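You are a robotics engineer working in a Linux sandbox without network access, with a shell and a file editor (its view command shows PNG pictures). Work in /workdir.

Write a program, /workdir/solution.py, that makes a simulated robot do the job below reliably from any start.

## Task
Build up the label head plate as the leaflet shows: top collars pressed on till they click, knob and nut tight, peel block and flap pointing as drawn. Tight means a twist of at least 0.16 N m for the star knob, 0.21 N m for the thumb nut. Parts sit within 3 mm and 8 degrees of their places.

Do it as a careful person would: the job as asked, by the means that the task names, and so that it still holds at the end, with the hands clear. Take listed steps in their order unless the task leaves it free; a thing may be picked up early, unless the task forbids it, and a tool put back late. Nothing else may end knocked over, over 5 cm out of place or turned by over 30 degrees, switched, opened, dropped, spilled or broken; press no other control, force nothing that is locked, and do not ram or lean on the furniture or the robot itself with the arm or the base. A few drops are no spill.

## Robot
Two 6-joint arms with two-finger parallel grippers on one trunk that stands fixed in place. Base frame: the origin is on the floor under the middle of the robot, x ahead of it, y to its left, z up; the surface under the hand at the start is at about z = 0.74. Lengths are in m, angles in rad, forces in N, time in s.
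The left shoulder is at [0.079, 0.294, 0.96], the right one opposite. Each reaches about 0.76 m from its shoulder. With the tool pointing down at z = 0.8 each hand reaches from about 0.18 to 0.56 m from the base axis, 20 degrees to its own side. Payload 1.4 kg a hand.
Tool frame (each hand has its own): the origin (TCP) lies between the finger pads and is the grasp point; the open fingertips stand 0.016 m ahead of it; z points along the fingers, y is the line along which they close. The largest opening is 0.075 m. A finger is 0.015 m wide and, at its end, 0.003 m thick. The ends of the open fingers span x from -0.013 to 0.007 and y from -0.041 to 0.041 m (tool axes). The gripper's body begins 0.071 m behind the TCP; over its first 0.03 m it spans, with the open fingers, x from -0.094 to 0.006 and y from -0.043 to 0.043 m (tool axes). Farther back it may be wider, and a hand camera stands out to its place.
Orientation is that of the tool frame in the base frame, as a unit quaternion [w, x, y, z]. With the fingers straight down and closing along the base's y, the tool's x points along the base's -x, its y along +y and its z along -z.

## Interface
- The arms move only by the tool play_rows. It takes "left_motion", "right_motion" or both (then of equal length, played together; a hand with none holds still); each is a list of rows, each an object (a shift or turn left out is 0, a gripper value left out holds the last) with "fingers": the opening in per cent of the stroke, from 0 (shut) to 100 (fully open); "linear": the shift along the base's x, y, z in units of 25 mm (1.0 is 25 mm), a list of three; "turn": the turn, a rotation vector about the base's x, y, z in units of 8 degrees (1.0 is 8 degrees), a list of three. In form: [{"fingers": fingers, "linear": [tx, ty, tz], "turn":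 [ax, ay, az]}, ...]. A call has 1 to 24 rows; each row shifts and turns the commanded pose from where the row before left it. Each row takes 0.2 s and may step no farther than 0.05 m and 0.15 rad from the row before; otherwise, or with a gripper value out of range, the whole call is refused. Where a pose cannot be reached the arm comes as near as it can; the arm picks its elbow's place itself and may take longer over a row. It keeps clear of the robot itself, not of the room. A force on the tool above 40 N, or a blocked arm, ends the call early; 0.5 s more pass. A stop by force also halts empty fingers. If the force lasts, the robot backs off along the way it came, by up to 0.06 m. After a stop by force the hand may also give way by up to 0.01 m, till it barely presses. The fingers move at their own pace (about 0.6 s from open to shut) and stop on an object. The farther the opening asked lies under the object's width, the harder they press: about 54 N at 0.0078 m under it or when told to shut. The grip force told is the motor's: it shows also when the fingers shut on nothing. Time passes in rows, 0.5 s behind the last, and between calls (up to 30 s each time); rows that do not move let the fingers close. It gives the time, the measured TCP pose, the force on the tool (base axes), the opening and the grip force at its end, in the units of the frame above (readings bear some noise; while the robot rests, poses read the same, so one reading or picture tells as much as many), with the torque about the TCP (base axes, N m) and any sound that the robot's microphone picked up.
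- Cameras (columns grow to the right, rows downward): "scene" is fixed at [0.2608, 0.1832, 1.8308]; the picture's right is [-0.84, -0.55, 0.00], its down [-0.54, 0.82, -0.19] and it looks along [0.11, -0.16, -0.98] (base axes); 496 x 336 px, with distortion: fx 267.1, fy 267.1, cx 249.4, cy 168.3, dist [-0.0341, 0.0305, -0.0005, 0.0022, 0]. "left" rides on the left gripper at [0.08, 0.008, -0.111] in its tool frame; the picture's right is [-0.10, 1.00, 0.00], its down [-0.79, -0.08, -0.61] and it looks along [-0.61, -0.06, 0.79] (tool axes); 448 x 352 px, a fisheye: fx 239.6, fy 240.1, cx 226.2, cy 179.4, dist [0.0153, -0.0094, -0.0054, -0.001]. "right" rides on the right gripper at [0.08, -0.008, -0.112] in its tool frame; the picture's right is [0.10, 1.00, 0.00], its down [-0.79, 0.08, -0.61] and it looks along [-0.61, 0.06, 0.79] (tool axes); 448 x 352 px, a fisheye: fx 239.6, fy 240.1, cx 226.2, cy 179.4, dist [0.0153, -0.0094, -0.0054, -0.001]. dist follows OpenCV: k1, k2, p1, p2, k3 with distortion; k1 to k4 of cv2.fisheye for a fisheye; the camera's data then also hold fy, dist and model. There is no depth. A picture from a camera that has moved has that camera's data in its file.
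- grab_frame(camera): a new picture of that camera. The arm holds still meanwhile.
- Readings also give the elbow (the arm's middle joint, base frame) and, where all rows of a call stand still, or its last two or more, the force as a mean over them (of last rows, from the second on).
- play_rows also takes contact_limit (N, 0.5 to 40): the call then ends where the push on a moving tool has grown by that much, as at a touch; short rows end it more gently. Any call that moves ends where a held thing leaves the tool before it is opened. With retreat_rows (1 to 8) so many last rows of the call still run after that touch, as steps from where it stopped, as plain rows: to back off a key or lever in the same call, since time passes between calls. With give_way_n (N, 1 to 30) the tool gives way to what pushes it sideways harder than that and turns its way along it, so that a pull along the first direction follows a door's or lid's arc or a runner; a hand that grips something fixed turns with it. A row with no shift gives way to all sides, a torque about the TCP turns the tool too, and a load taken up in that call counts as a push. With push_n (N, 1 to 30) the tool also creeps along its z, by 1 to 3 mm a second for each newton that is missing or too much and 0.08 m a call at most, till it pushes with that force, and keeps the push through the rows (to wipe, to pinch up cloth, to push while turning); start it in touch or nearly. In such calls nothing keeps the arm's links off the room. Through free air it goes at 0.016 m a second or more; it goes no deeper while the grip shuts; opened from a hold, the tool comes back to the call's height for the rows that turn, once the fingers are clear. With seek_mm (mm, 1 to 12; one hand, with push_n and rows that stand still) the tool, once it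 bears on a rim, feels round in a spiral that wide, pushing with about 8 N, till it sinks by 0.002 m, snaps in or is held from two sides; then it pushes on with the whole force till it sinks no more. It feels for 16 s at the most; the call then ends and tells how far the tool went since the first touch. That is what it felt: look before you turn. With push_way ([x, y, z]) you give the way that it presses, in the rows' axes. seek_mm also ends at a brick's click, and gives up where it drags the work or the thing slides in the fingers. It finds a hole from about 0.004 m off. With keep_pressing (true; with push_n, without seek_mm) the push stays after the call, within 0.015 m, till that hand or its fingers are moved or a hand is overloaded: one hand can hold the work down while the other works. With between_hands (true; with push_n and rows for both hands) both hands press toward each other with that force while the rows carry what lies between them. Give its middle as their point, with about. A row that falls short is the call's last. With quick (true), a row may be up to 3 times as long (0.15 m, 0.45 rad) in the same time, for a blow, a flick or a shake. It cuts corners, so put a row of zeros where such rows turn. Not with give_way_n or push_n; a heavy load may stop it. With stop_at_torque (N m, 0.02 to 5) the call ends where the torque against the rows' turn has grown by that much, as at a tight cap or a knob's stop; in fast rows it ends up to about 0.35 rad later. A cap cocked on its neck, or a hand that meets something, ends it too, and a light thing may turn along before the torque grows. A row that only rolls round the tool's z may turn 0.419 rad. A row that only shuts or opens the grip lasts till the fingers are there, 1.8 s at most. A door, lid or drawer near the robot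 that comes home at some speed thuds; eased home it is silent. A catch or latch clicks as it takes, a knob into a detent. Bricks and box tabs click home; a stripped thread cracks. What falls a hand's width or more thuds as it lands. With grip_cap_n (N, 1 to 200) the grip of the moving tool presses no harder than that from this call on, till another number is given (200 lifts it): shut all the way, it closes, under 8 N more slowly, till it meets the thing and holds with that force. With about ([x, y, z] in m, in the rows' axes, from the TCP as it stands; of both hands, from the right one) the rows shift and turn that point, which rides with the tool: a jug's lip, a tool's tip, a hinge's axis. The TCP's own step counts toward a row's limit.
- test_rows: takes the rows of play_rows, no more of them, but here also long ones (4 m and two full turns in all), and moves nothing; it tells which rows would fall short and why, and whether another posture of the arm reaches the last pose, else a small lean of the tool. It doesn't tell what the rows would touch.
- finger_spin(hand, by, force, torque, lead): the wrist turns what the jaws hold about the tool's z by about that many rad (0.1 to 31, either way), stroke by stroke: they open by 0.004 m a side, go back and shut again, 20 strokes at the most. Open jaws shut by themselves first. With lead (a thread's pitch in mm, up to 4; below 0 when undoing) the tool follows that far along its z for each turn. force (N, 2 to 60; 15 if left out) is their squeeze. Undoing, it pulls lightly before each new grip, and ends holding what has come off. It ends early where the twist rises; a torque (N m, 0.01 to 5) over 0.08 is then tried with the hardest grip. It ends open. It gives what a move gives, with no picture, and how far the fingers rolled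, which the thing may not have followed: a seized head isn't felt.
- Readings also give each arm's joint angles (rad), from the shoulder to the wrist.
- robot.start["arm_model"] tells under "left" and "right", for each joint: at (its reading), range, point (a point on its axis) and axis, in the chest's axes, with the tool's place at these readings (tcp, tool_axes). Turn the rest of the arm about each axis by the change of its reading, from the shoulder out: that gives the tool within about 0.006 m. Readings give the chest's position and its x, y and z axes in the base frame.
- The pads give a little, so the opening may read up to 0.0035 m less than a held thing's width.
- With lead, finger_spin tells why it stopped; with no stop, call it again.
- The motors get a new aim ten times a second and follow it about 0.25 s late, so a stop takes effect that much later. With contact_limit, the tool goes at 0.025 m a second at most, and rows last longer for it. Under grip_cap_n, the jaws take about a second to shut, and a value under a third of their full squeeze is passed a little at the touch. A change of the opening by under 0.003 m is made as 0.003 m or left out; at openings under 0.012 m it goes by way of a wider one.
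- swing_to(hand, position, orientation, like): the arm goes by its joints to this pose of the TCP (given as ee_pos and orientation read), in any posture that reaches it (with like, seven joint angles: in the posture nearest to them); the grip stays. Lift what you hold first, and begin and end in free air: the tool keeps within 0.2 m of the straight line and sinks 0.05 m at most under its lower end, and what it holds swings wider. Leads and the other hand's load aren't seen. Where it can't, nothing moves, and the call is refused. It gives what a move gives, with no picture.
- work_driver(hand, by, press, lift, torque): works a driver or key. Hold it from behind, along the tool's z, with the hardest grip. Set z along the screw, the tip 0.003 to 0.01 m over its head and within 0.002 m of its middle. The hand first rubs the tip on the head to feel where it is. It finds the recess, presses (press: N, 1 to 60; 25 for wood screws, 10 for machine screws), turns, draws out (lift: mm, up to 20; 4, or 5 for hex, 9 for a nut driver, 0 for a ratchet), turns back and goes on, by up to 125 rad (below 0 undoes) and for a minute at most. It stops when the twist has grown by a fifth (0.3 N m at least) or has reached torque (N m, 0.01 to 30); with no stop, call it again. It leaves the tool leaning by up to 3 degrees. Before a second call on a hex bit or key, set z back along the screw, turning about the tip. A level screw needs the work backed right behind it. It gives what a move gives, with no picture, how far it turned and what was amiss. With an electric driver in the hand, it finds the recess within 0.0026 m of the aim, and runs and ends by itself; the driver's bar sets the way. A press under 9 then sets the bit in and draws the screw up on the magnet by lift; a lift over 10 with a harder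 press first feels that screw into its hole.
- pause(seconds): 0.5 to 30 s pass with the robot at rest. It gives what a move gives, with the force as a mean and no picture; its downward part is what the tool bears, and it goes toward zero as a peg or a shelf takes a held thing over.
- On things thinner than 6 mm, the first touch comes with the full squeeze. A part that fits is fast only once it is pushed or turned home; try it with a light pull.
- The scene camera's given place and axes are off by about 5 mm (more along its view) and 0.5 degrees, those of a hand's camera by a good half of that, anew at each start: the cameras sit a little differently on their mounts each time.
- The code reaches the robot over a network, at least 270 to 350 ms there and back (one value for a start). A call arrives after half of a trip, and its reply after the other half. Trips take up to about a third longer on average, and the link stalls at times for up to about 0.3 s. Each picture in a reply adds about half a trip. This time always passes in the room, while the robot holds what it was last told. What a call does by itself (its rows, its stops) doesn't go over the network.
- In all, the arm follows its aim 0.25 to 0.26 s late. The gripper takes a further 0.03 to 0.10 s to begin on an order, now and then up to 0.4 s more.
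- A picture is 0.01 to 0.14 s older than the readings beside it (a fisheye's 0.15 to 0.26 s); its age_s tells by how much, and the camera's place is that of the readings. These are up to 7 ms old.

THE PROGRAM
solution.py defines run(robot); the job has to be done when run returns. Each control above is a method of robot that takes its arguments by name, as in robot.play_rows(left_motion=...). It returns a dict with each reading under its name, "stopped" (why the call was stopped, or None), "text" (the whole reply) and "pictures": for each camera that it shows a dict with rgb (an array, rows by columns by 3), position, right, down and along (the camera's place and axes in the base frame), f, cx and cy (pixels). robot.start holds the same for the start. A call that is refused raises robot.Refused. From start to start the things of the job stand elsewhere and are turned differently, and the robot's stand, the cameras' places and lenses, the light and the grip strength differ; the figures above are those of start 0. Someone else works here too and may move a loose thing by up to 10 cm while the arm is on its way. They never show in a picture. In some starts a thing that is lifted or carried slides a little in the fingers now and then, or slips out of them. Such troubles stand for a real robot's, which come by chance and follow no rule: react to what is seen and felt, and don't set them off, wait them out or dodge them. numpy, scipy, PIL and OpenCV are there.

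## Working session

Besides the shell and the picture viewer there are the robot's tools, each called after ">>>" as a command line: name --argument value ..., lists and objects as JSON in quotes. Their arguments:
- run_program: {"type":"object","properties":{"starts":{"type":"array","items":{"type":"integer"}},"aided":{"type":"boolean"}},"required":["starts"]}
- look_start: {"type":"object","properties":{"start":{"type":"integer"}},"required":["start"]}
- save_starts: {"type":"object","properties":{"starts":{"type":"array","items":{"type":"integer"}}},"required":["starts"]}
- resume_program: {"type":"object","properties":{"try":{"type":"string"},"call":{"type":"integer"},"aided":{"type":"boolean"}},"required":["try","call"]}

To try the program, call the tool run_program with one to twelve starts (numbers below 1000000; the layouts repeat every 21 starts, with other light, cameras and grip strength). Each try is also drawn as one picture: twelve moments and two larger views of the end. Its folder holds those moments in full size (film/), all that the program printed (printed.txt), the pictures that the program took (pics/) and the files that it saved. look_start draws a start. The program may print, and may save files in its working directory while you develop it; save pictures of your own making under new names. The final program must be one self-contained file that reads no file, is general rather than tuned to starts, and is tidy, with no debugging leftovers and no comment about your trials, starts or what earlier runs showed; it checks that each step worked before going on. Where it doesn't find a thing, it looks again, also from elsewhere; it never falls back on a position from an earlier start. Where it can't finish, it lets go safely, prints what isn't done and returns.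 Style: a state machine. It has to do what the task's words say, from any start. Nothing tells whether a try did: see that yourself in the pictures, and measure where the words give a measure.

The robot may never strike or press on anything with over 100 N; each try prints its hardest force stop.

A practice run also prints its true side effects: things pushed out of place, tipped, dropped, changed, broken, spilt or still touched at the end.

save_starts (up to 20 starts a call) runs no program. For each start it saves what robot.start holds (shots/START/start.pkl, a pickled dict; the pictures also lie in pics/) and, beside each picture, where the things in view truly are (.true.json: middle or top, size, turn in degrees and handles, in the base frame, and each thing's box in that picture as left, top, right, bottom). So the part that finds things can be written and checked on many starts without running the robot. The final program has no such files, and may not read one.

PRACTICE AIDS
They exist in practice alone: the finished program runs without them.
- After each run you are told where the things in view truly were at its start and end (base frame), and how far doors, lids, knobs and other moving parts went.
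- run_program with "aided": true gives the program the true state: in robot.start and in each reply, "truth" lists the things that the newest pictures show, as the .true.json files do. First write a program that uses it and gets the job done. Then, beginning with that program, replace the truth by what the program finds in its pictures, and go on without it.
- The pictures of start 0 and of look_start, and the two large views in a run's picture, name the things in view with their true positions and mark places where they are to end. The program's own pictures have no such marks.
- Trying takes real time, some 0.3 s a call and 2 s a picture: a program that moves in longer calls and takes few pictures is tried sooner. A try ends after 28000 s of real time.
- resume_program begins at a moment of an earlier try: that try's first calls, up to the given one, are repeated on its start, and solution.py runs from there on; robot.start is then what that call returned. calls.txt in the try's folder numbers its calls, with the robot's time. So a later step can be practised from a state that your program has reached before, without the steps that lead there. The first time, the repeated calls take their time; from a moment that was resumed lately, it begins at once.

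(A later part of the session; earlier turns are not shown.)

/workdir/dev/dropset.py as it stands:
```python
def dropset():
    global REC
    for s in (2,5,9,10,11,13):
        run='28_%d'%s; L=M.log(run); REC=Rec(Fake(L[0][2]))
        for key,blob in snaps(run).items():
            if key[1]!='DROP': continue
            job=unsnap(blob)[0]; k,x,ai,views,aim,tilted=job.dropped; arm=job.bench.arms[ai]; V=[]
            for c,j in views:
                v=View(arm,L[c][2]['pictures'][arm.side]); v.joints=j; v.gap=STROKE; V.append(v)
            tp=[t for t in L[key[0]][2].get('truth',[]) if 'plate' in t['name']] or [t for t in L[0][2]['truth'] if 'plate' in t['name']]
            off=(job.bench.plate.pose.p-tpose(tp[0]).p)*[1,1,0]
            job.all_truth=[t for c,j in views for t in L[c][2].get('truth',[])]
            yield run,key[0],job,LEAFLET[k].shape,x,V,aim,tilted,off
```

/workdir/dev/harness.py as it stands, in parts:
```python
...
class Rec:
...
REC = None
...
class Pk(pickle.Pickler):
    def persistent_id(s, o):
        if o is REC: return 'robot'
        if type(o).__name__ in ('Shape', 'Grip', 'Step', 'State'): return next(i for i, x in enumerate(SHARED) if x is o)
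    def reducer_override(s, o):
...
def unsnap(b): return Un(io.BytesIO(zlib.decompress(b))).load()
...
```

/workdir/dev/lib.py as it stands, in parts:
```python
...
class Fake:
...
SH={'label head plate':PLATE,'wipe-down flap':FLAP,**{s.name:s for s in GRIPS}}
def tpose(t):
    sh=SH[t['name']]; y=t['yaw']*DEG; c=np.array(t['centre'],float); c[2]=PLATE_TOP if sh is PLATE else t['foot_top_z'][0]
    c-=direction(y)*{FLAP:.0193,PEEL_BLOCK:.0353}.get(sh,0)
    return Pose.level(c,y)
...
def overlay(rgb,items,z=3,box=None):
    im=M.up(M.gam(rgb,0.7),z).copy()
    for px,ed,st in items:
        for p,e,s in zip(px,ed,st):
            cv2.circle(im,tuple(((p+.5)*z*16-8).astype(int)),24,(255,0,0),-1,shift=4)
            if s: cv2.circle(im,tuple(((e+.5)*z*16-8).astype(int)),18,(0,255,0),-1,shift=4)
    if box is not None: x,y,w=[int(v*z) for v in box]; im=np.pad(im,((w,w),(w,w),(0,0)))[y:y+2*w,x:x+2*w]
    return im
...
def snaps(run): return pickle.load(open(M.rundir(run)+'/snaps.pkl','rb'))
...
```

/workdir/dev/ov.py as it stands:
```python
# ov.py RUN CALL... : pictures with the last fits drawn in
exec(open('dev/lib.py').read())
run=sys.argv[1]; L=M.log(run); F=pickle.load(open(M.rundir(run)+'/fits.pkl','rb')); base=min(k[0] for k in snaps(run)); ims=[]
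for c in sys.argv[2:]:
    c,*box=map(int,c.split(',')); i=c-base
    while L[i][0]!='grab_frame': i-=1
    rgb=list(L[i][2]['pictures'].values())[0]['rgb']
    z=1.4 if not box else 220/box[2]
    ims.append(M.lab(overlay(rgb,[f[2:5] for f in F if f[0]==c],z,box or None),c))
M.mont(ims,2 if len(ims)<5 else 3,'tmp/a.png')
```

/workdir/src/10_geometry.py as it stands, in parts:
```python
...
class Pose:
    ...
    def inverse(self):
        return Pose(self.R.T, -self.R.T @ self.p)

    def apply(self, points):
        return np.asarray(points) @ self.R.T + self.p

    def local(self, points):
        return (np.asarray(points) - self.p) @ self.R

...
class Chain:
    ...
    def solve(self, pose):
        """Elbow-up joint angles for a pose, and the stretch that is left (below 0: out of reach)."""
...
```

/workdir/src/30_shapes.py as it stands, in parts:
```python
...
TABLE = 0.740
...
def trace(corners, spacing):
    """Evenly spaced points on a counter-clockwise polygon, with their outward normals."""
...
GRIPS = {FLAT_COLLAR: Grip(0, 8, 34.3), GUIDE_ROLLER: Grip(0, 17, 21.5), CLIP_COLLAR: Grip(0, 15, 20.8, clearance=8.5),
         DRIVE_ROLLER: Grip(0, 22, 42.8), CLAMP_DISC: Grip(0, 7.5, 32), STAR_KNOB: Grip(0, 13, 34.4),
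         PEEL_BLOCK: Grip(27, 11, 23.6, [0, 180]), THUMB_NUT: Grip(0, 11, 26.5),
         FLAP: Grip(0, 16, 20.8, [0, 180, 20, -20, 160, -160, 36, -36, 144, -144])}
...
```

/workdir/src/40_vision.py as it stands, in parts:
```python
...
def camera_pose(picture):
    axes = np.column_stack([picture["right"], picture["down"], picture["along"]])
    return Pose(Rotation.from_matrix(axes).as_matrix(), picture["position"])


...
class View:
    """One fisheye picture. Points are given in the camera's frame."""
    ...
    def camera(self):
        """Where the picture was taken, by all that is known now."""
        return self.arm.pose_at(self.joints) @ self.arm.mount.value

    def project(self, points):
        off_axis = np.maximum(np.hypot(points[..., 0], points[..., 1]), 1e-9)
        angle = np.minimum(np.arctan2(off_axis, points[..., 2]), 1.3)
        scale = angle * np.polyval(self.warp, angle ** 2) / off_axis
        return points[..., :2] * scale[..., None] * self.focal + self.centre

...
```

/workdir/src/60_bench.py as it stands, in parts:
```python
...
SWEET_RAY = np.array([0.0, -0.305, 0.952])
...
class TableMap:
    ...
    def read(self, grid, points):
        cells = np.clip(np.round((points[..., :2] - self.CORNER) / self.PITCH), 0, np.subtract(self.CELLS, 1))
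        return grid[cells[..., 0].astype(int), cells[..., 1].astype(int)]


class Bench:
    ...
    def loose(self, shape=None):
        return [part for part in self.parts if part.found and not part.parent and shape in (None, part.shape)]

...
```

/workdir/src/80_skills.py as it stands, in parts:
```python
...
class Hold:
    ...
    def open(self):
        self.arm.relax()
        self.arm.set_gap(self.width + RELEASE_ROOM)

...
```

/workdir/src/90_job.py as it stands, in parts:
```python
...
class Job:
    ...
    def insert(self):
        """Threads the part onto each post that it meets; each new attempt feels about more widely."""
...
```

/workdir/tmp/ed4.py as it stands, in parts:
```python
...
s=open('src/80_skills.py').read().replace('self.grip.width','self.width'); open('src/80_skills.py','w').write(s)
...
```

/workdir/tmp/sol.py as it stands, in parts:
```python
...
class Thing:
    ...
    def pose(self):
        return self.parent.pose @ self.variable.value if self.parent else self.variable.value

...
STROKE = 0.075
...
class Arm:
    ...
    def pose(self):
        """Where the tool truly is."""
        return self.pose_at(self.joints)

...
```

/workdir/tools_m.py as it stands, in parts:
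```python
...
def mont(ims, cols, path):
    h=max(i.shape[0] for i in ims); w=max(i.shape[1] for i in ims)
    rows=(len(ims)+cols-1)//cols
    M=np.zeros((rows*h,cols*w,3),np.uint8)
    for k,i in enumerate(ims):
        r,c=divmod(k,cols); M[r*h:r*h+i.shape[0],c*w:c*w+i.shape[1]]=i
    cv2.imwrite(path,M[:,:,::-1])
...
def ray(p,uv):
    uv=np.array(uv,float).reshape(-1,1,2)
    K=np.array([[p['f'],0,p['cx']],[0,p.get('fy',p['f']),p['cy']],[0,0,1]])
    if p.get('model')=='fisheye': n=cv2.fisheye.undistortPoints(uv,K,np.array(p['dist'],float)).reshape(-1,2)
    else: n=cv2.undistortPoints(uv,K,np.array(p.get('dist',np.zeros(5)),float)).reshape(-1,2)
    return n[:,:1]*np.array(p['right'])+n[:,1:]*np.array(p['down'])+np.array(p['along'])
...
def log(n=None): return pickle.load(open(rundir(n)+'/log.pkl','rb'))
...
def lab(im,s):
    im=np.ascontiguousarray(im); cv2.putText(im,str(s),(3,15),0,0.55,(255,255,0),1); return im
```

```bash
cd /workdir && cat > dev/tr.sh <<'E'
# tr.sh RUN_START from to
awk -v a=$2 -v b=$3 '$1>=a&&$1<=b' runs/$(printf %03d ${1%_*})_start${1#*_}/trace.txt | sed 's/  */ /g' | grep -v "${4:-XXXX}" | cut -c1-${5:-170}
E
sh dev/tr.sh 29_5 318 345; echo; sh dev/tr.sh 29_9 393 425; echo; sh dev/tr.sh 29_10 390 415; echo; sh dev/tr.sh 29_2 273 300
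```

```text
 318 722 DROP thumb nut from [ 401.6 -169.4 863.6] to [ 378. -172. 748.] tilt 180 on plate False
 318 722 LOST thumb nut 1 
 319 725 SEARCH thumb nut 1 
 322 730 see r plate T n128(149) q1.00 s1.0 err[ 5.9 -2.6 0.1] yaw0.0 lean0/0
 325 736 see r plate T n80(91) q1.00 s0.8 err[ 5.9 -2.6 0.1] yaw0.0 lean0/0
 329 746 see r plate T n68 q1.00 s1.4 err[ 6. -2.6 0.1] yaw-0.0 lean0/0
 329 746 strays 3 0.73[ 384.1 -174.8 741.8] l0 0.65[ 384.4 -174.2 743.5] l9
 329 746 CHOOSE thumb nut 1 
 329 746 PICK thumb nut 1 right tilt0 swing75 [ 384.1 -174.8 740. ]
 333 764 see r plate T n42 q0.98 s0.7 err[ 6. -2.6 0.1] yaw0.0 lean0/0
 333 764 stock flar flar flar guer guer guer clar clar clar drer clsc stob peck thut flap
 336 769 see r plate N n29(33) q0.93 s1.0 err[ 6. -2.6 0.1] yaw-0.0 lean0/0 | thumb F n63 q0.60 s0.9 c1.9/n63 q0.69 s1.3 c2.0 err[ 6.6 -5. 0. ] yaw-0.0 lean0/180
 339 772 see r plate N n22(27) q0.95 s1.6 err[ 6. -2.6 0.1] yaw-0.0 lean0/0 | thumb F n63 q0.57 s2.1 c2.3/n63 q0.88 s1.0 c2.2 err[ 6.6 -5. 0. ] yaw-0.0 lean0/180
 340 775 close True gap26.0 [-0.4 -0. 9.3]
 340 775 LIFT thumb nut 1 
 343 778 see r plate T n45 q0.98 s1.0 err[ 6. -2.6 0.1] yaw-0.0 lean0/0 | thumb F n43 q0.56 s1.5 c1.8/n44 q0.74 s1.6 c1.9 err[ 5.6 -3.6 0.7] yaw0.0 lean1/180
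 344 778 RESULT thumb nut True 180 time 56 setdowns 0 searches 1
 344 778 SET_DOWN thumb nut 0 

 393 900 DROP thumb nut from [357.5 -64.2 861.1] to [397. -69. 767.] tilt 47 on plate True
 393 900 LOST thumb nut 1 
 394 904 SEARCH thumb nut 1 
 397 909 see r plate T n125(148) q0.95 s2.1 err[-6.9 4.1 -0. ] yaw0.5 lean0/0
 400 916 see r plate T n93(103) q0.87 s0.8 err[-6.9 4.1 0. ] yaw0.5 lean0/0
 403 926 see r plate T n109 q0.96 s1.4 err[-6.9 4.1 0. ] yaw0.5 lean0/0
 403 926 strays 3 
 403 926 stock flar flar flar guer guer guer clar clar clar drer clsc stob peck flap
 403 926 stock flar flar flar guer guer guer clar clar clar drer clsc stob peck flap
 403 926 stock flar flar flar guer guer guer clar clar clar drer clsc stob peck flap
 406 944 see r plate T n134(140) q0.93 s1.1 err[-6.9 4.1 0. ] yaw0.5 lean0/0
 406 944 strays 1 
 406 944 stock flar flar flar guer guer guer clar clar clar drer clsc stob peck thut flap
 406 944 cpu 18
 406 944 CHOOSE thumb nut 1 
 406 944 PICK thumb nut 1 right tilt0 swing30 [394. -63.7 755. ]
 409 954 see r plate T n113(143) q0.96 s0.9 err[-6.9 4.1 0. ] yaw0.5 lean0/0
 409 954 stock flar flar flar guer guer guer clar clar clar drer clsc stob peck thut flap
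 412 960 see r plate F n99(132) q0.83 s1.2 err[-6.9 4.1 0. ] yaw0.5 lean0/0 | thumb F n60 q0.43 s1.1 c0.8/n59 q0.48 s0.6 c0.9 err[-3. 5.3 -4. ] yaw-0.0 lean0/47
 415 964 see r plate F n94(121) q0.76 s1.1 err[-6.9 4.1 0. ] yaw0.5 lean0/0 | thumb F n59 q0.43 s1.4 c1.1/n59 q0.55 s0.5 c1.0 err[-3. 5.3 -4. ] yaw-0.0 lean0/47
 417 969 close True gap25.5 [-0.9 -0. 7.6]
 417 969 LIFT thumb nut 1 
 420 972 see r plate T n105(127) q0.87 s1.8 err[-6.9 4.1 0.1] yaw0.5 lean0/0 | thumb T n42 q0.55 s0.8 c1.3/n42 q0.51 s0.5 c1.3 err[-3. 6.3 -3.6] yaw0.0 lean1/46
 421 972 RESULT thumb nut True 46 time 71 setdowns 0 searches 1
 421 972 SET_DOWN thumb nut 0 
 424 978 see r plate T n82(110) q0.99 s1.5 err[-6.9 4. 0.1] yaw0.4 lean0/0 | thumb F n42 q0.47 s0.2 c1.4/n42 q0.54 s0.3 c1.4 err[-2. 4.7 -3.5] yaw0.0 lean0/45

 390 838 DROP thumb nut from [ 378.2 -308.9 860.8] to [ 362. -282. 756.] tilt 132 on plate False
 390 838 LOST thumb nut 1 
 391 841 SEARCH thumb nut 1 
 393 845 see r plate T n88(93) q0.98 s1.1 err[-1.3 -4.5 -0.1] yaw-0.3 lean0/0
 396 851 see r plate T n120(127) q0.98 s1.6 err[-1.2 -4.5 -0.1] yaw-0.3 lean0/0
 400 861 see r plate T n58 q0.91 s1.6 err[-1.2 -4.5 -0.1] yaw-0.3 lean0/0
 400 861 strays 3 0.73[ 361.6 -284.5 748.8] l0 0.73[ 361.6 -284.5 748.8] l0
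 400 861 CHOOSE thumb nut 1 
 400 861 PICK thumb nut 1 right tilt0 swing-15 [ 361.6 -284.5 740. ]
 403 873 see r plate T n69 q1.00 s0.9 err[-1.2 -4.5 -0.1] yaw-0.3 lean0/0
 403 873 stock flar flar flar guer guer guer clar clar clar drer clsc stob peck thut flap
 406 879 see r plate T n58 q0.93 s1.4 err[-1.2 -4.5 -0.1] yaw-0.3 lean0/0 | thumb T n61 q0.30 s0.8 c0.3/n60 q0.54 s1.1 c0.5 err[ 0.5 -7.8 -8. ] yaw0.0 lean0/132
 408 882 see r plate T n52 q0.94 s1.3 err[-1.2 -4.5 -0.1] yaw-0.3 lean0/0 | thumb T n60 q0.52 s2.0 c0.5/n58 q0.62 s1.5 c0.6 err[ 0.4 -7.3 -8. ] yaw0.0 lean0/132
 410 887 close True gap25.5 [ 0. -0.1 17.6]
 410 887 LIFT thumb nut 1 
 413 890 see r plate T n71 q1.00 s0.5 err[-1.3 -4.5 -0.1] yaw-0.3 lean0/0 | thumb T n46 q0.62 s2.0 c1.2/n46 q0.61 s1.4 c1.2 err[ 2.2 -3.8 -7.6] yaw-0.0 lean1/127
 414 890 RESULT thumb nut True 127 time 52 setdowns 0 searches 1
 414 890 SET_DOWN thumb nut 0 

 273 639 DROP clip-on collar from [480.9 219.1 864.3] to [530. 284. 753.] tilt 0 on plate False
 273 639 LOST clip-on collar 1 
 274 642 SEARCH clip-on collar 1 
 277 650 see l plate T n62 q1.00 s0.5 err[ 2.3 -0.4 -0.1] yaw0.8 lean0/0
 280 655 see l plate N n0 q0.00 s0.0 err[ 2.3 -0.4 -0.1] yaw0.8 lean0/0
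 284 665 see l plate T n47 q1.00 s0.2 err[ 2.2 -0.4 -0.1] yaw0.8 lean0/0
 284 665 strays 3 0.61[511.5 362.6 749. ] l2 0.59[511.5 362.9 748.5] l2
 284 665 CHOOSE clip-on collar 1 
 284 665 PICK clip-on collar 1 left tilt0 swing0 [511.8 362.8 744. ]
 287 679 see l plate N n0 q0.00 s0.0 err[ 2.2 -0.4 -0.1] yaw0.8 lean0/0
 287 679 stock flar guer guer clar clar drer clsc stob peck thut flap
 289 684 see l plate N n0 q0.00 s0.0 err[ 2.2 -0.4 -0.1] yaw0.8 lean0/0 | clip- T n124 q0.69 s1.2 c0.1/n124 q0.75 s0.3 c0.1 err[-1.3 2.8 0.5] yaw0.0 lean0/0
 292 687 see l plate N n0 q0.00 s0.0 err[ 2.2 -0.4 -0.1] yaw0.8 lean0/0 | clip- T n120 q0.82 s1.9 c0.2 err[-1.3 2.5 0.5] yaw0.0 lean0/0
 293 689 STOPPED stopped in row 1 (left hand): the force on the tool passed its limit at 40 N (the readings are from after the stop); the commanded pose is now the mea
 293 689 close True gap20.5 [-0.3 -0. 11.5]
 293 689 LIFT clip-on collar 1 
 295 692 see l plate N n0 q0.00 s0.0 err[ 2.2 -0.4 -0.1] yaw0.8 lean0/0 | clip- F n81 q0.26 s2.0 c1.5/n85 q0.37 s1.0 c1.3 err[-3.1 1.9 50.1] yaw-0.0 lean1/0
 296 692 RESULT clip-on collar True 0 time 53 setdowns 0 searches 1
 296 692 SET_DOWN clip-on collar 0 
 298 697 see l plate N n0 q0.00 s0.0 err[ 2.2 -0.4 -0.1] yaw0.8 lean0/0 | clip- F n80 q0.16 s2.1 c1.3/n86 q0.25 s1.5 c1.4 err[ 10.9 -33.1 54.8] yaw-0.0 lean0/0
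```

```bash
cd /workdir && python dev/ov.py 29_2 287 292 295 298; python - <<'E'
import sys; sys.path.insert(0,'.')
import tools_m as M, numpy as np
L=M.log('29_2'); prev=None
for i,(n,k,r) in enumerate(L):
    if 289<=i<=297 and n!='grab_frame': print(i,n,np.round(r['left_ee_pos'],4),r['left_ft_force'],r['left_finger_gap'],r['stopped'] and r['stopped'][:300])
for i,(n,k,r) in enumerate(L[:330]):
    T=[t for t in r.get('truth',[]) if t['name']=='flat collar']
    if len(T)==3:
        c=np.round(sorted(t['centre'][:2] for t in T),3)
        if prev is None or np.abs(c-prev).max()>.004: print(i,r.get('t'),c.tolist())
        prev=c
E
grep -E "^ *[0-9]+ +[0-9]+ [A-Z]" runs/029_start2/trace.txt | awk '$1>120&&$1<275{printf "%s %s %s|",$1,$3,$4}'
```

```text
290 play_rows [0.5126 0.3594 0.7688] [-0.1, -0.1, 1.1] 0.0426 None
293 play_rows [0.5119 0.3588 0.7695] [1.2, -0.3, -0.1] 0.0205 stopped in row 1 (left hand): the force on the tool passed its limit at 40 N (the readings are from after the stop); the commanded pose is now the measured one
294 play_rows [0.5099 0.3586 0.8189] [0.7, 1.2, -0.9] 0.0224 None
297 play_rows [0.5232 0.3236 0.8241] [-0.3, -0.3, -0.8] 0.0224 None
0 0.0 [[0.419, 0.136], [0.438, 0.199], [0.456, 0.263]]
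215 None [[0.413, 0.143], [0.435, 0.202], [0.497, 0.256]]
217 515.4 [[0.367, 0.346], [0.387, 0.317], [0.408, 0.349]]
138 FIND_PLATE flat|144 ARRANGE flat|144 CALIBRATE flat|177 CHOOSE guide|177 PICK guide|184 LIFT guide|190 DROP guide|190 LOST guide|191 SEARCH guide|201 CHOOSE guide|201 PICK guide|213 LIFT guide|216 SET_DOWN guide|224 SEARCH guide|234 CHOOSE guide|234 PICK guide|236 CHOOSE guide|236 PICK guide|239 CHOOSE guide|239 PICK guide|247 LIFT guide|250 RESULT guide|250 SET_DOWN guide|256 CHOOSE clip-on|256 PICK clip-on|266 LIFT clip-on|273 DROP clip-on|273 LOST clip-on|274 SEARCH clip-on|
```

View /workdir/tmp/a.png

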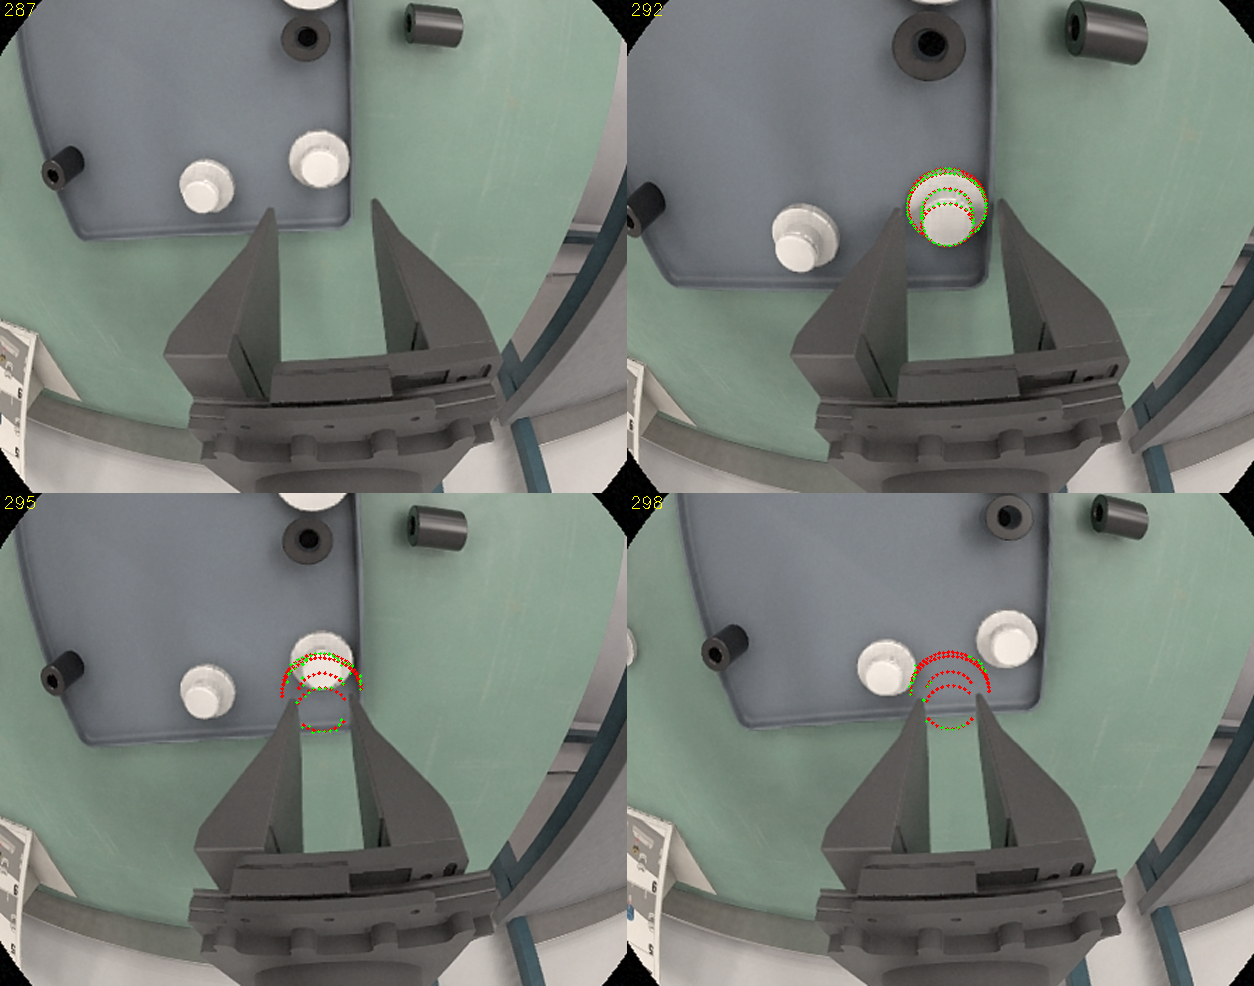

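```bash
cd /workdir && sh dev/tr.sh 29_2 190 224 "see . plate [TNF] [^|]*$"; python dev/ov.py 29_2 194,224,150,110 197,224,150,110 209 211 215 219
```

```text
 190 450 DROP guide roller from [442.3 89.8 864. ] to [484. 117. 757.] tilt 0 on plate False
 190 450 LOST guide roller 1 
 191 453 SEARCH guide roller 1 
 201 475 strays 3 0.81[473.8 59.7 753.4] l92 0.79[473.8 59.7 753.2] l92
 201 475 CHOOSE guide roller 1 
 201 475 snap failed StopIteration()
 201 475 PICK guide roller 1 left tilt30 swing2 [462.3 65.8 752.9]
 205 488 see l plate T n73 q0.96 s1.6 err[ 2.5 -0.4 0. ] yaw0.8 lean0/0 | guide T n75 q0.86 s0.9 c0.4 err[-10.3 7.5 13. ] yaw-0.0 lean88/90
 208 492 see l plate T n60 q0.98 s0.7 err[ 2.3 -0.3 0. ] yaw0.8 lean0/0 | guide T n75 q0.77 s1.5 c1.1/n75 q0.78 s1.0 c1.1 err[-10. 7.2 12.5] yaw0.0 lean88/90
 211 495 see l plate T n60(65) q0.98 s0.8 err[ 2.4 -0.3 0. ] yaw0.8 lean0/0 | guide T n75 q0.77 s1.5 c0.9/n75 q0.72 s0.8 c0.9 err[-10.1 7.1 12.7] yaw0.0 lean89/90
 213 504 close True gap24.1 [ 2.1 -0. 10.1]
 213 504 snap failed StopIteration()
 213 504 LIFT guide roller 1 
 216 507 see l plate T n62(66) q1.00 s2.1 err[ 2.5 -0.4 0. ] yaw0.8 lean0/0 | guide T n64 q0.79 s3.8 c0.8/n64 q0.82 s3.4 c0.8 err[-10.2 6.4 15. ] yaw-0.0 lean93/93
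 216 507 snap failed StopIteration()
 216 507 SET_DOWN guide roller 1 
 220 520 see l plate N n0 q0.00 s0.0 err[ 2.5 -0.4 0. ] yaw0.8 lean0/0 | guide T n55 q0.52 s1.7 c0.3/n54 q0.78 s3.0 c0.4 err[-4. -4.9 28.7] yaw0.0 lean162/160
 224 530 snap failed StopIteration()
 224 530 SEARCH guide roller 2 
```

View /workdir/tmp/a.png

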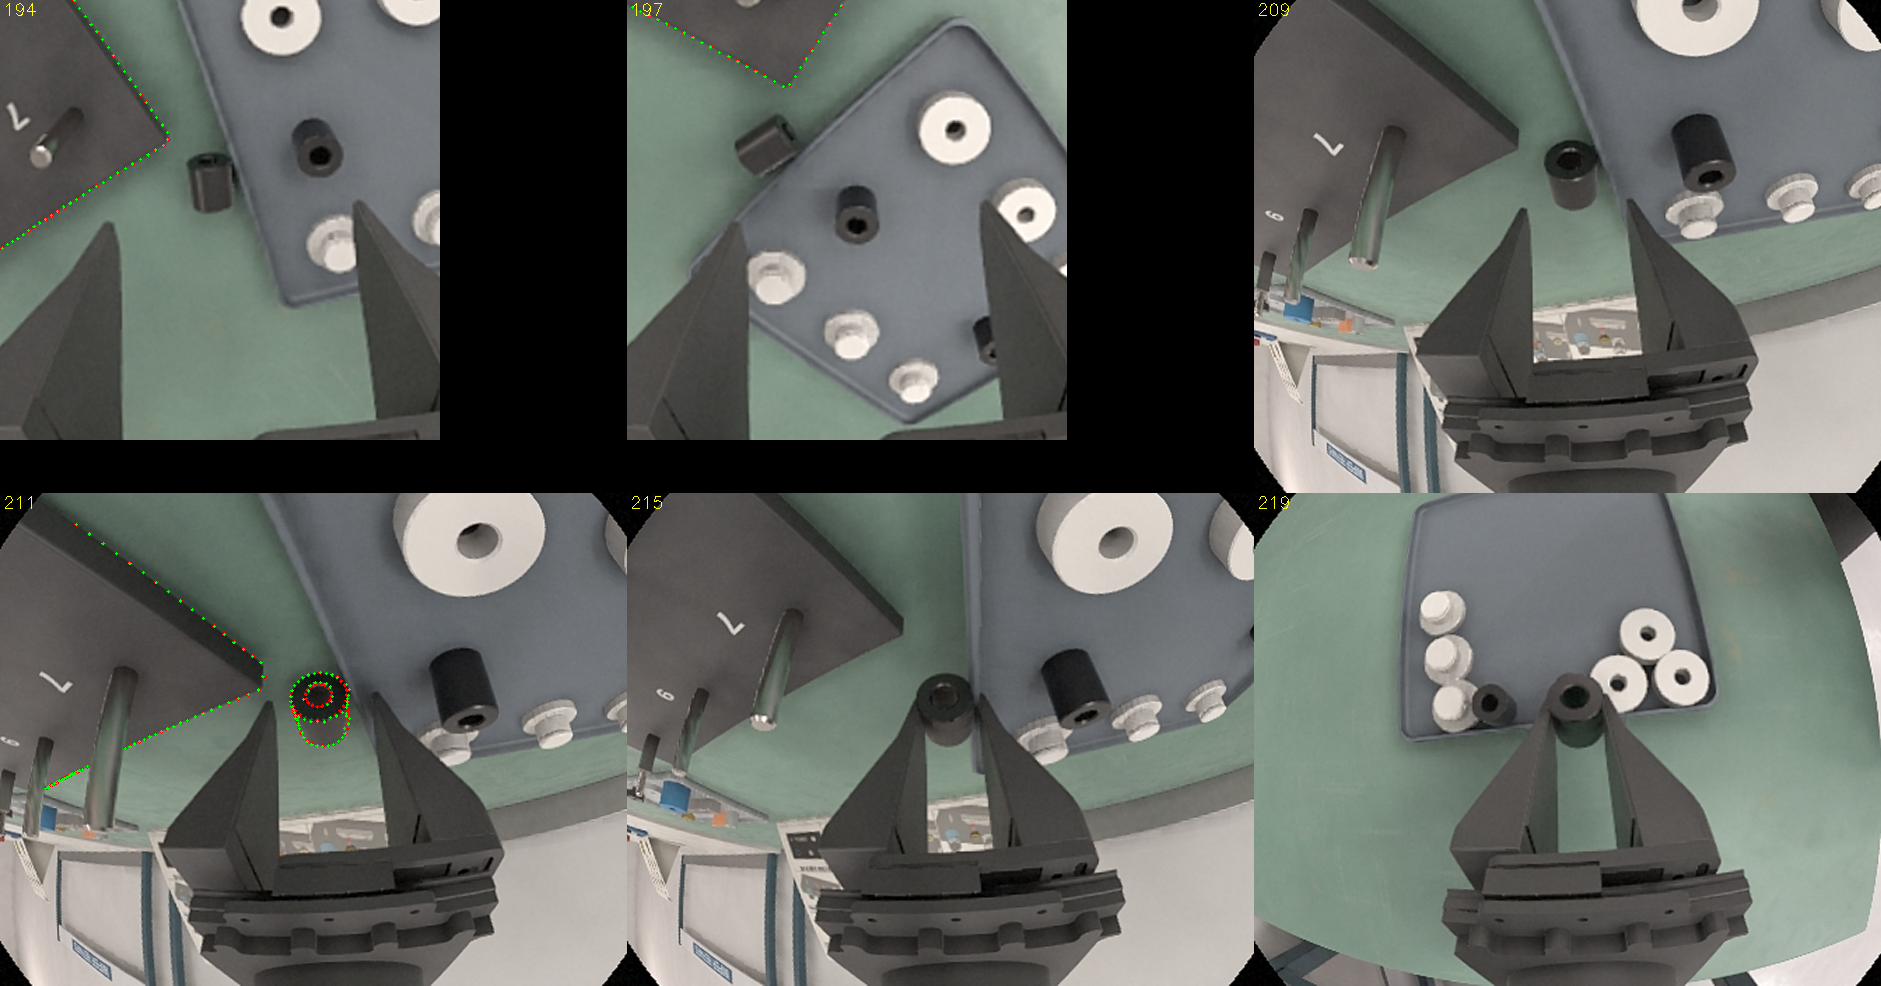

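```bash
cd /workdir && cat > dev/recset.py <<'E'
# every SEARCH of runs with injected drops: the three views and the truth
def recset(runs=None):
    global REC
    import re
    for d in sorted(sum((glob.glob('runs/%03d_*'%n) for n in (runs or [29])),[])):
        run='%d_%s'%(int(d[5:8]),d.split('start')[1]); L=M.log(run); REC=Rec(Fake(L[0][2])); S=snaps(run)
        T=[l.split() for l in open(d+'/trace.txt')]
        for n,w in enumerate(T):
            if len(w)<3 or w[2]!='SEARCH': continue
            c0=int(w[0]); rest=T[n+1:]; k=next((i for i,u in enumerate(rest) if u[2]=='strays' or u[2].isupper()),None)
            if k is None or rest[k][2]!='strays' or rest[k][3]!='3': continue
            calls=[int(u[0]) for u in rest[:k] if u[2]=='see']; side=rest[0][3]
            key=[x for x in S if x[0]==calls[-1] and x[1]=='CHOOSE']; first=[x for x in S if x==(c0,'SEARCH')]
            if not first: first=[max((x for x in S if x[0]<=c0 and x[1] in('CHOOSE','PICK','SEARCH')))]
            job=unsnap(S[first[0]])[0]; b=job.bench; sh=next(s for s in GRIPS if ' '.join(w[3:-1])==s.name); arm=b.arms[side=='l']
            V=[]
            for c in calls[-3:]:
                arm.gap=STROKE; arm.joints=arm.chain.solve(camera_pose(L[c][2]['pictures'][arm.side])@arm.nominal_mount.inverse())[0]; arm.play.value=arm.play.value*0
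                V.append(View(arm,L[c][2]['pictures'][arm.side]))
            v=V[0]; ray=v.camera.R@SWEET_RAY; aim=v.camera.p+ray*(TABLE-v.camera.p[2])/ray[2]
            job.all_truth=[t for c in calls[-3:] for t in L[c][2].get('truth',[])]
            tp=[t for t in job.all_truth+L[c0].__getitem__(2).get('truth',[]) if 'plate' in t['name']]
            off=(b.plate.pose.p-tpose(tp[0]).p)*[1,1,0] if tp else np.zeros(3)
            for p in b.loose(sh):
                if not any(SH.get(t['name']) is sh and np.linalg.norm(t['centre']+off-p.pose.apply(sh.middle))<.008 and t['tilt']<5 for t in job.all_truth): p.found=False
            cand=[t for t in job.all_truth if SH.get(t['name']) is sh and not any(np.linalg.norm(t['centre']+off-p.pose.apply(sh.middle))<.01 for p in b.loose(sh))]
            if not cand:
                for p in b.loose(sh):
                    if np.linalg.norm((p.pose.p-aim)[:2])<.03: p.found=False
                cand=[t for t in job.all_truth if SH.get(t['name']) is sh and np.linalg.norm((t['centre']-aim)[:2])<.04]
            if cand: yield run[0]+run[1]+'_'+run[3:],c0,job,sh,min(cand,key=lambda t:np.linalg.norm(t['centre']-aim)),V,aim,False,off
_old=dropset
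def dropset():
    if os.environ.get('SET','ab').count('a'): yield from _old()
    if os.environ.get('SET','ab').count('b'): yield from recset([int(x) for x in os.environ.get('RUNS','29').split()])
E
echo "exec(open('dev/recset.py').read())" >> dev/dropset.py
sed -i "s/        if type(o).__name__ in ('Shape', 'Grip', 'Step', 'State'): return next(i for i, x in enumerate(SHARED) if x is o)/        if type(o).__name__ in ('Shape', 'Grip', 'Step', 'State'): return next((i for i, x in enumerate(SHARED) if x is o), None)/" dev/harness.py
cat > dev/v2.py <<'E'
exec(open('dev/lib.py').read()); exec(open('dev/dropset.py').read())
ims=[]
for run,c,job,sh,x,V,aim,tilted,off in dropset():
    if not any(a in sh.name or a=='%s_%d'%(run[3:],c) for a in sys.argv[1:]) or len(V)<3: continue
    for v in V[:3]:
        px=v.project(v.camera.local((np.array(x['centre'])+off)[None]))[0]; w=max(26,sh.radius*900)
        ims.append(M.lab(overlay(v.image.astype(np.uint8),[],62/w,(*px,w)),'%s_%d %d'%(run[3:],c,x['tilt'])))
M.mont(ims,9,'tmp/a.png')
E
python dev/v2.py thumb
```

```text
(no output)
```

View /workdir/tmp/a.png

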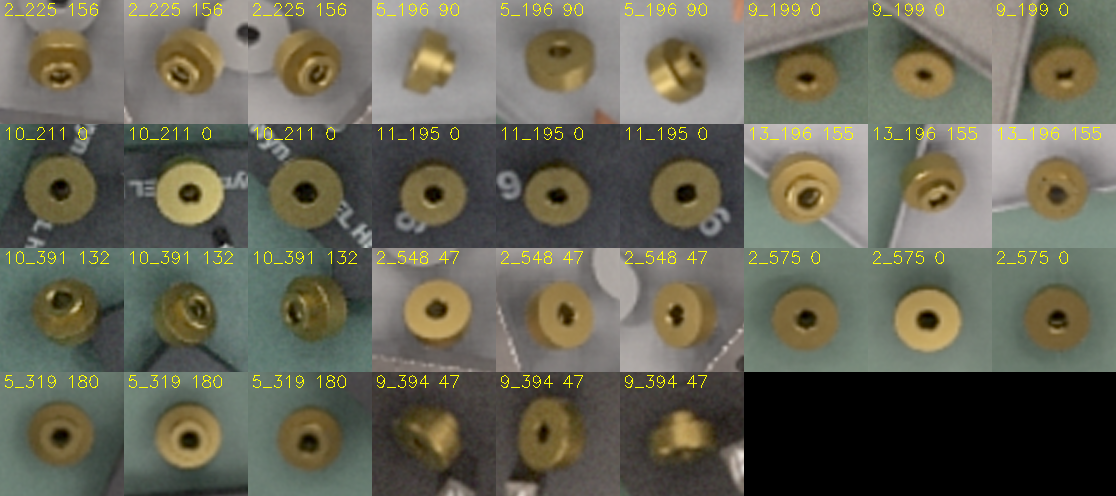

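```bash
cd /workdir && X="see . plate [TNF] [^|]*$\|snap failed\|CHOOSE\|LIFT\|cpu"; f(){ sh dev/tr.sh $1 $2 $3 "$X" 300 | sed 's/see . plate[^|]*|//; s/err\[[^]]*\]//' | cut -c1-110 | awk '!/ [TFN] n/ || /lean/ {print}' | awk '{a[NR]=$0} END{for(i=1;i<=NR;i++) if(!(a[i]~/ [TFN] n/ && a[i+1]~/ [TFN] n/)) print a[i]}'; }; f 29_10 439 520; echo; f 29_10 605 680; echo; f 29_10 917 990; echo;  f 29_9 497 660
```

```text
 439 937 DROP flap from [ 410.6 -297.1 863.9] to [ 530. -244. 747.] tilt 90 on plate False
 439 937 LOST flap 1 
 440 940 SEARCH flap 1 
 449 961 strays 3 0.72[ 532.2 -248.8 742.6] l92 0.72[ 532.3 -248.8 742.6] l92
 449 961 PICK flap 1 right tilt0 swing43 [ 528.6 -271.9 745.9]
 459 983  flap T n81 q0.95 s1.4 c0.8  yaw-0.5 lean89/90
 461 988 close True gap25.5 [-0.2 -0. 9.4]
 464 990  flap T n56 q0.82 s1.5 c0.9  yaw-0.3 lean89/90
 464 990 SET_DOWN flap 1 
 468 1000  flap T n49 q0.84 s0.8 c1.5  yaw0.4 lean33/33
 471 1008 SEARCH flap 2 
 481 1030 strays 3 0.73[ 504.1 -262.3 744.5] l89 0.73[ 504.1 -262.2 744.4] l89
 481 1030 PICK flap 2 right tilt0 swing-13 [ 486.7 -246.8 748.3]
 489 1049  flap T n81 q0.96 s1.6 c1.3  yaw-0.3 lean90/90
 490 1052 close True gap25.5 [0.4 0. 9. ]
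 493 1055  flap T n49 q0.96 s1.3 c1.3  yaw-0.4 lean90/90
 493 1055 SET_DOWN flap 2 
 497 1063  flap T n49 q0.98 s1.2 c1.4  yaw-0.1 lean33/147
 500 1072 SEARCH flap 3 
 510 1093 strays 3 0.82[ 529.9 -358.3 745. ] l92 0.81[ 529.9 -358.2 745.1] l92
 510 1093 PICK flap 3 right tilt6 swing20 [ 513.8 -375.3 748.4]
 519 1118  flap T n81 q0.99 s1.4 c0.4  yaw-0.1 lean90/90
 520 1121 close True gap25.5 [ 0. 0. 10.1]

 605 1309 DROP peel block from [ 357.3 -323. 847.9] to [ 398. -339. 749.] tilt 180 on plate False
 605 1309 LOST peel block 1 
 606 1312 SEARCH peel block 1 
 616 1335 strays 3 0.93[ 397.6 -344.7 746.3] l180 0.79[ 398.5 -344.8 745.2] l175
 616 1335 PICK peel block 1 right tilt0 swing-87 [ 398.8 -309. 755.3]
 625 1372  peel T n151 q0.77 s1.6 c1.0/n151 q0.78 s1.0 c1.0  yaw-0.2 lean179/180
 627 1376 close True gap23.8 [-0. -0. 9.2]
 630 1379  peel T n112 q0.89 s2.1 c1.1  yaw-0.6 lean178/179
 630 1379 SET_DOWN peel block 1 
 635 1397  peel T n111 q0.79 s1.4 c1.0/n111 q0.80 s1.1 c1.0  yaw0.7 lean129/130
 638 1407 SEARCH peel block 2 
 651 1444 strays 3 0.97[255.2 159.4 748.2] l180 0.81[255. 159.4 749. ] l0
 651 1444 PICK peel block 2 left tilt0 swing33 [291. 158.3 757.2]
 659 1478  peel T n157 q0.60 s2.6 c0.7/n157 q0.74 s0.9 c0.7  yaw0.7 lean174/180
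 660 1480 close True gap23.8 [ 0.9 -0. 10.6]
 662 1483  peel T n118 q0.72 s2.3 c0.9/n118 q0.73 s1.8 c0.9  yaw1.5 lean173/180
 662 1483 SET_DOWN peel block 2 
 666 1491  peel T n117 q0.69 s1.6 c0.9/n116 q0.67 s1.6 c0.8  yaw3.5 lean123/129
 670 1500 SEARCH peel block 3 

 917 2079 DROP clamp disc from [ 408.9 -279.9 863. ] to [ 267. -644. 757.] tilt 90 on plate False
 917 2079 LOST clamp disc 1 
 918 2082 SEARCH clamp disc 1 
 927 2102 strays 3 
 927 2102 stock flar flar flar guer guer guer clar clar drer stob thut
 927 2102 stock flar flar flar guer guer guer clar clar drer stob thut
 927 2102 stock flar flar flar guer guer guer clar clar drer stob thut
 931 2122 strays 1 
 931 2122 stock flar flar flar guer guer guer clar clar drer stob thut
 934 2132 strays 1 0.85[445.5 50.3 759. ] l39 0.71[408.3 168.3 761.7] l48
 947 2170 strays 3 0.89[451.5 53.9 759.2] l20 0.88[451.8 53.7 758.3] l24
 947 2170 PICK clamp disc 1 left tilt0 swing-24 [452.4 52.6 755. ]
 956 2189  clamp T n84 q0.90 s2.9 c0.3  yaw-0.0 lean6/90
 957 2191 close True gap33.8 [0.1 0. 9.4]
 960 2194  clamp T n78 q0.83 s1.3 c0.2  yaw0.0 lean5/90
 960 2194 SET_DOWN clamp disc 1 
 963 2200  clamp T n78 q0.85 s0.8 c0.3  yaw0.0 lean1/90
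 967 2210 SEARCH clamp disc 2 
 977 2231 strays 3 0.94[254.4 43.3 752.9] l18 0.94[254.4 43.4 752.9] l19
 977 2231 PICK clamp disc 2 left tilt0 swing42 [255.8 43. 748.6]
 985 2254  clamp T n102 q0.68 s2.7 c0.4/n102 q0.79 s1.1 c0.4  yaw-0.0 lean4/90
 986 2256 close True gap34.8 [-0.6 -0. 11.6]
 988 2259  clamp T n80 q0.63 s2.0 c0.4/n87 q0.81 s1.9 c0.3  yaw-0.0 lean4/90
 988 2259 SET_DOWN clamp disc 2 

 497 1126 DROP peel block from [376.3 -99.7 855.2] to [388. -85. 767.] tilt 90 on plate True
 497 1126 LOST peel block 1 
 498 1130 SEARCH peel block 1 
 508 1155 strays 3 0.91[382.6 -78.6 768. ] l100 0.90[382.7 -78.5 767.9] l100
 508 1155 PICK peel block 1 right tilt-6 swing-62 [418. -88.6 770.1]
 515 1188  peel T n102 q0.82 s2.0 c1.2  yaw-179.2 lean95/90
 516 1190 close True gap18.0 [-1. -0. 10.]
 519 1193  peel T n64 q0.89 s2.0 c0.9  yaw180.0 lean93/91
 519 1193 SET_DOWN peel block 1 
 523 1202  peel T n64 q0.69 s0.8 c0.9/n64 q0.69 s1.3 c0.9  yaw-178.6 lean46/137
 526 1211 SEARCH peel block 2 
 537 1239 strays 3 0.91[ 303.2 -202.6 747.4] l180 0.85[ 303. -203. 748.1] l179
 537 1239 PICK peel block 2 right tilt0 swing30 [ 325. -174.2 756.4]
 547 1280  peel T n200 q0.80 s1.5 c0.9  yaw0.5 lean177/180
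 548 1283 close True gap23.8 [-0.7 -0. 8.7]
 551 1286  peel T n129 q0.82 s1.1 c0.7  yaw0.1 lean177/179
 551 1286 SET_DOWN peel block 2 
 556 1299  peel T n130 q0.76 s2.5 c1.3/n133 q0.74 s2.9 c1.3  yaw1.5 lean131/134
 559 1309 SEARCH peel block 3 
 570 1320 strays 3 0.70[ 300.7 -190.6 777.7] l65 0.69[ 300.9 -190.6 778.1] l65
 570 1320 PICK peel block 3 right tilt0 swing22 [ 330.4 -170.8 786.9]
 581 1362  peel F n154 q0.15 s1.1 c0.5/n135 q0.25 s2.7 c0.5  yaw170.8 lean70/180
 583 1367 close False gap0.0 
 585 1372 SEARCH peel block 4 
 595 1391 strays 3 0.86[ 295.4 -193.2 748.8] l180 0.85[ 295.4 -193.3 747.8] l180
 595 1391 PICK peel block 4 right tilt0 swing34 [ 276.1 -223.3 757.8]
 605 1434  peel T n154 q0.76 s1.4 c0.8/n154 q0.77 s1.5 c0.8  yaw0.6 lean180/180
 606 1436 close True gap23.8 [-0.1 -0. 10.1]
 609 1439  peel T n115 q0.83 s1.1 c0.8  yaw0.4 lean180/180
 609 1439 SET_DOWN peel block 3 
 614 1453  peel T n116 q0.81 s2.4 c1.3  yaw0.8 lean132/133
 618 1463 SEARCH peel block 5 
 630 1474 strays 3 0.60[ 302. -195.3 786. ] l118 0.60[ 301.4 -195.3 785.1] l118
 630 1474 PICK peel block 5 right tilt0 swing39 [ 311. -159.5 786. ]
 641 1509  peel F n172 q0.16 s1.4 c0.7/n131 q0.19 s2.6 c0.7  yaw3.4 lean111/180
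 643 1515 close False gap0.0 
 645 1519 RESULT peel block False None time 393 setdowns 3 searches 6
 645 1519 PICK drive roller 1 right tilt0 swing-15 [ 435.4 -277.4 744. ]
 648 1526 stock flar flar flar guer guer guer clar clar clar drer clsc stob thut flap
 652 1535  drive T n130 q0.95 s0.5 c0.5  yaw-0.3 lean0/0
 653 1538 close True gap42.9 [ 0.1 -0. 11.1]
 656 1540  drive T n94 q0.95 s0.4 c0.6  yaw-0.1 lean1/1
 660 1550 DROP drive roller from [ 408.6 -117.2 863.7] to [ 445. -128. 757.] tilt 0 on plate False
 660 1550 LOST drive roller 1 
```

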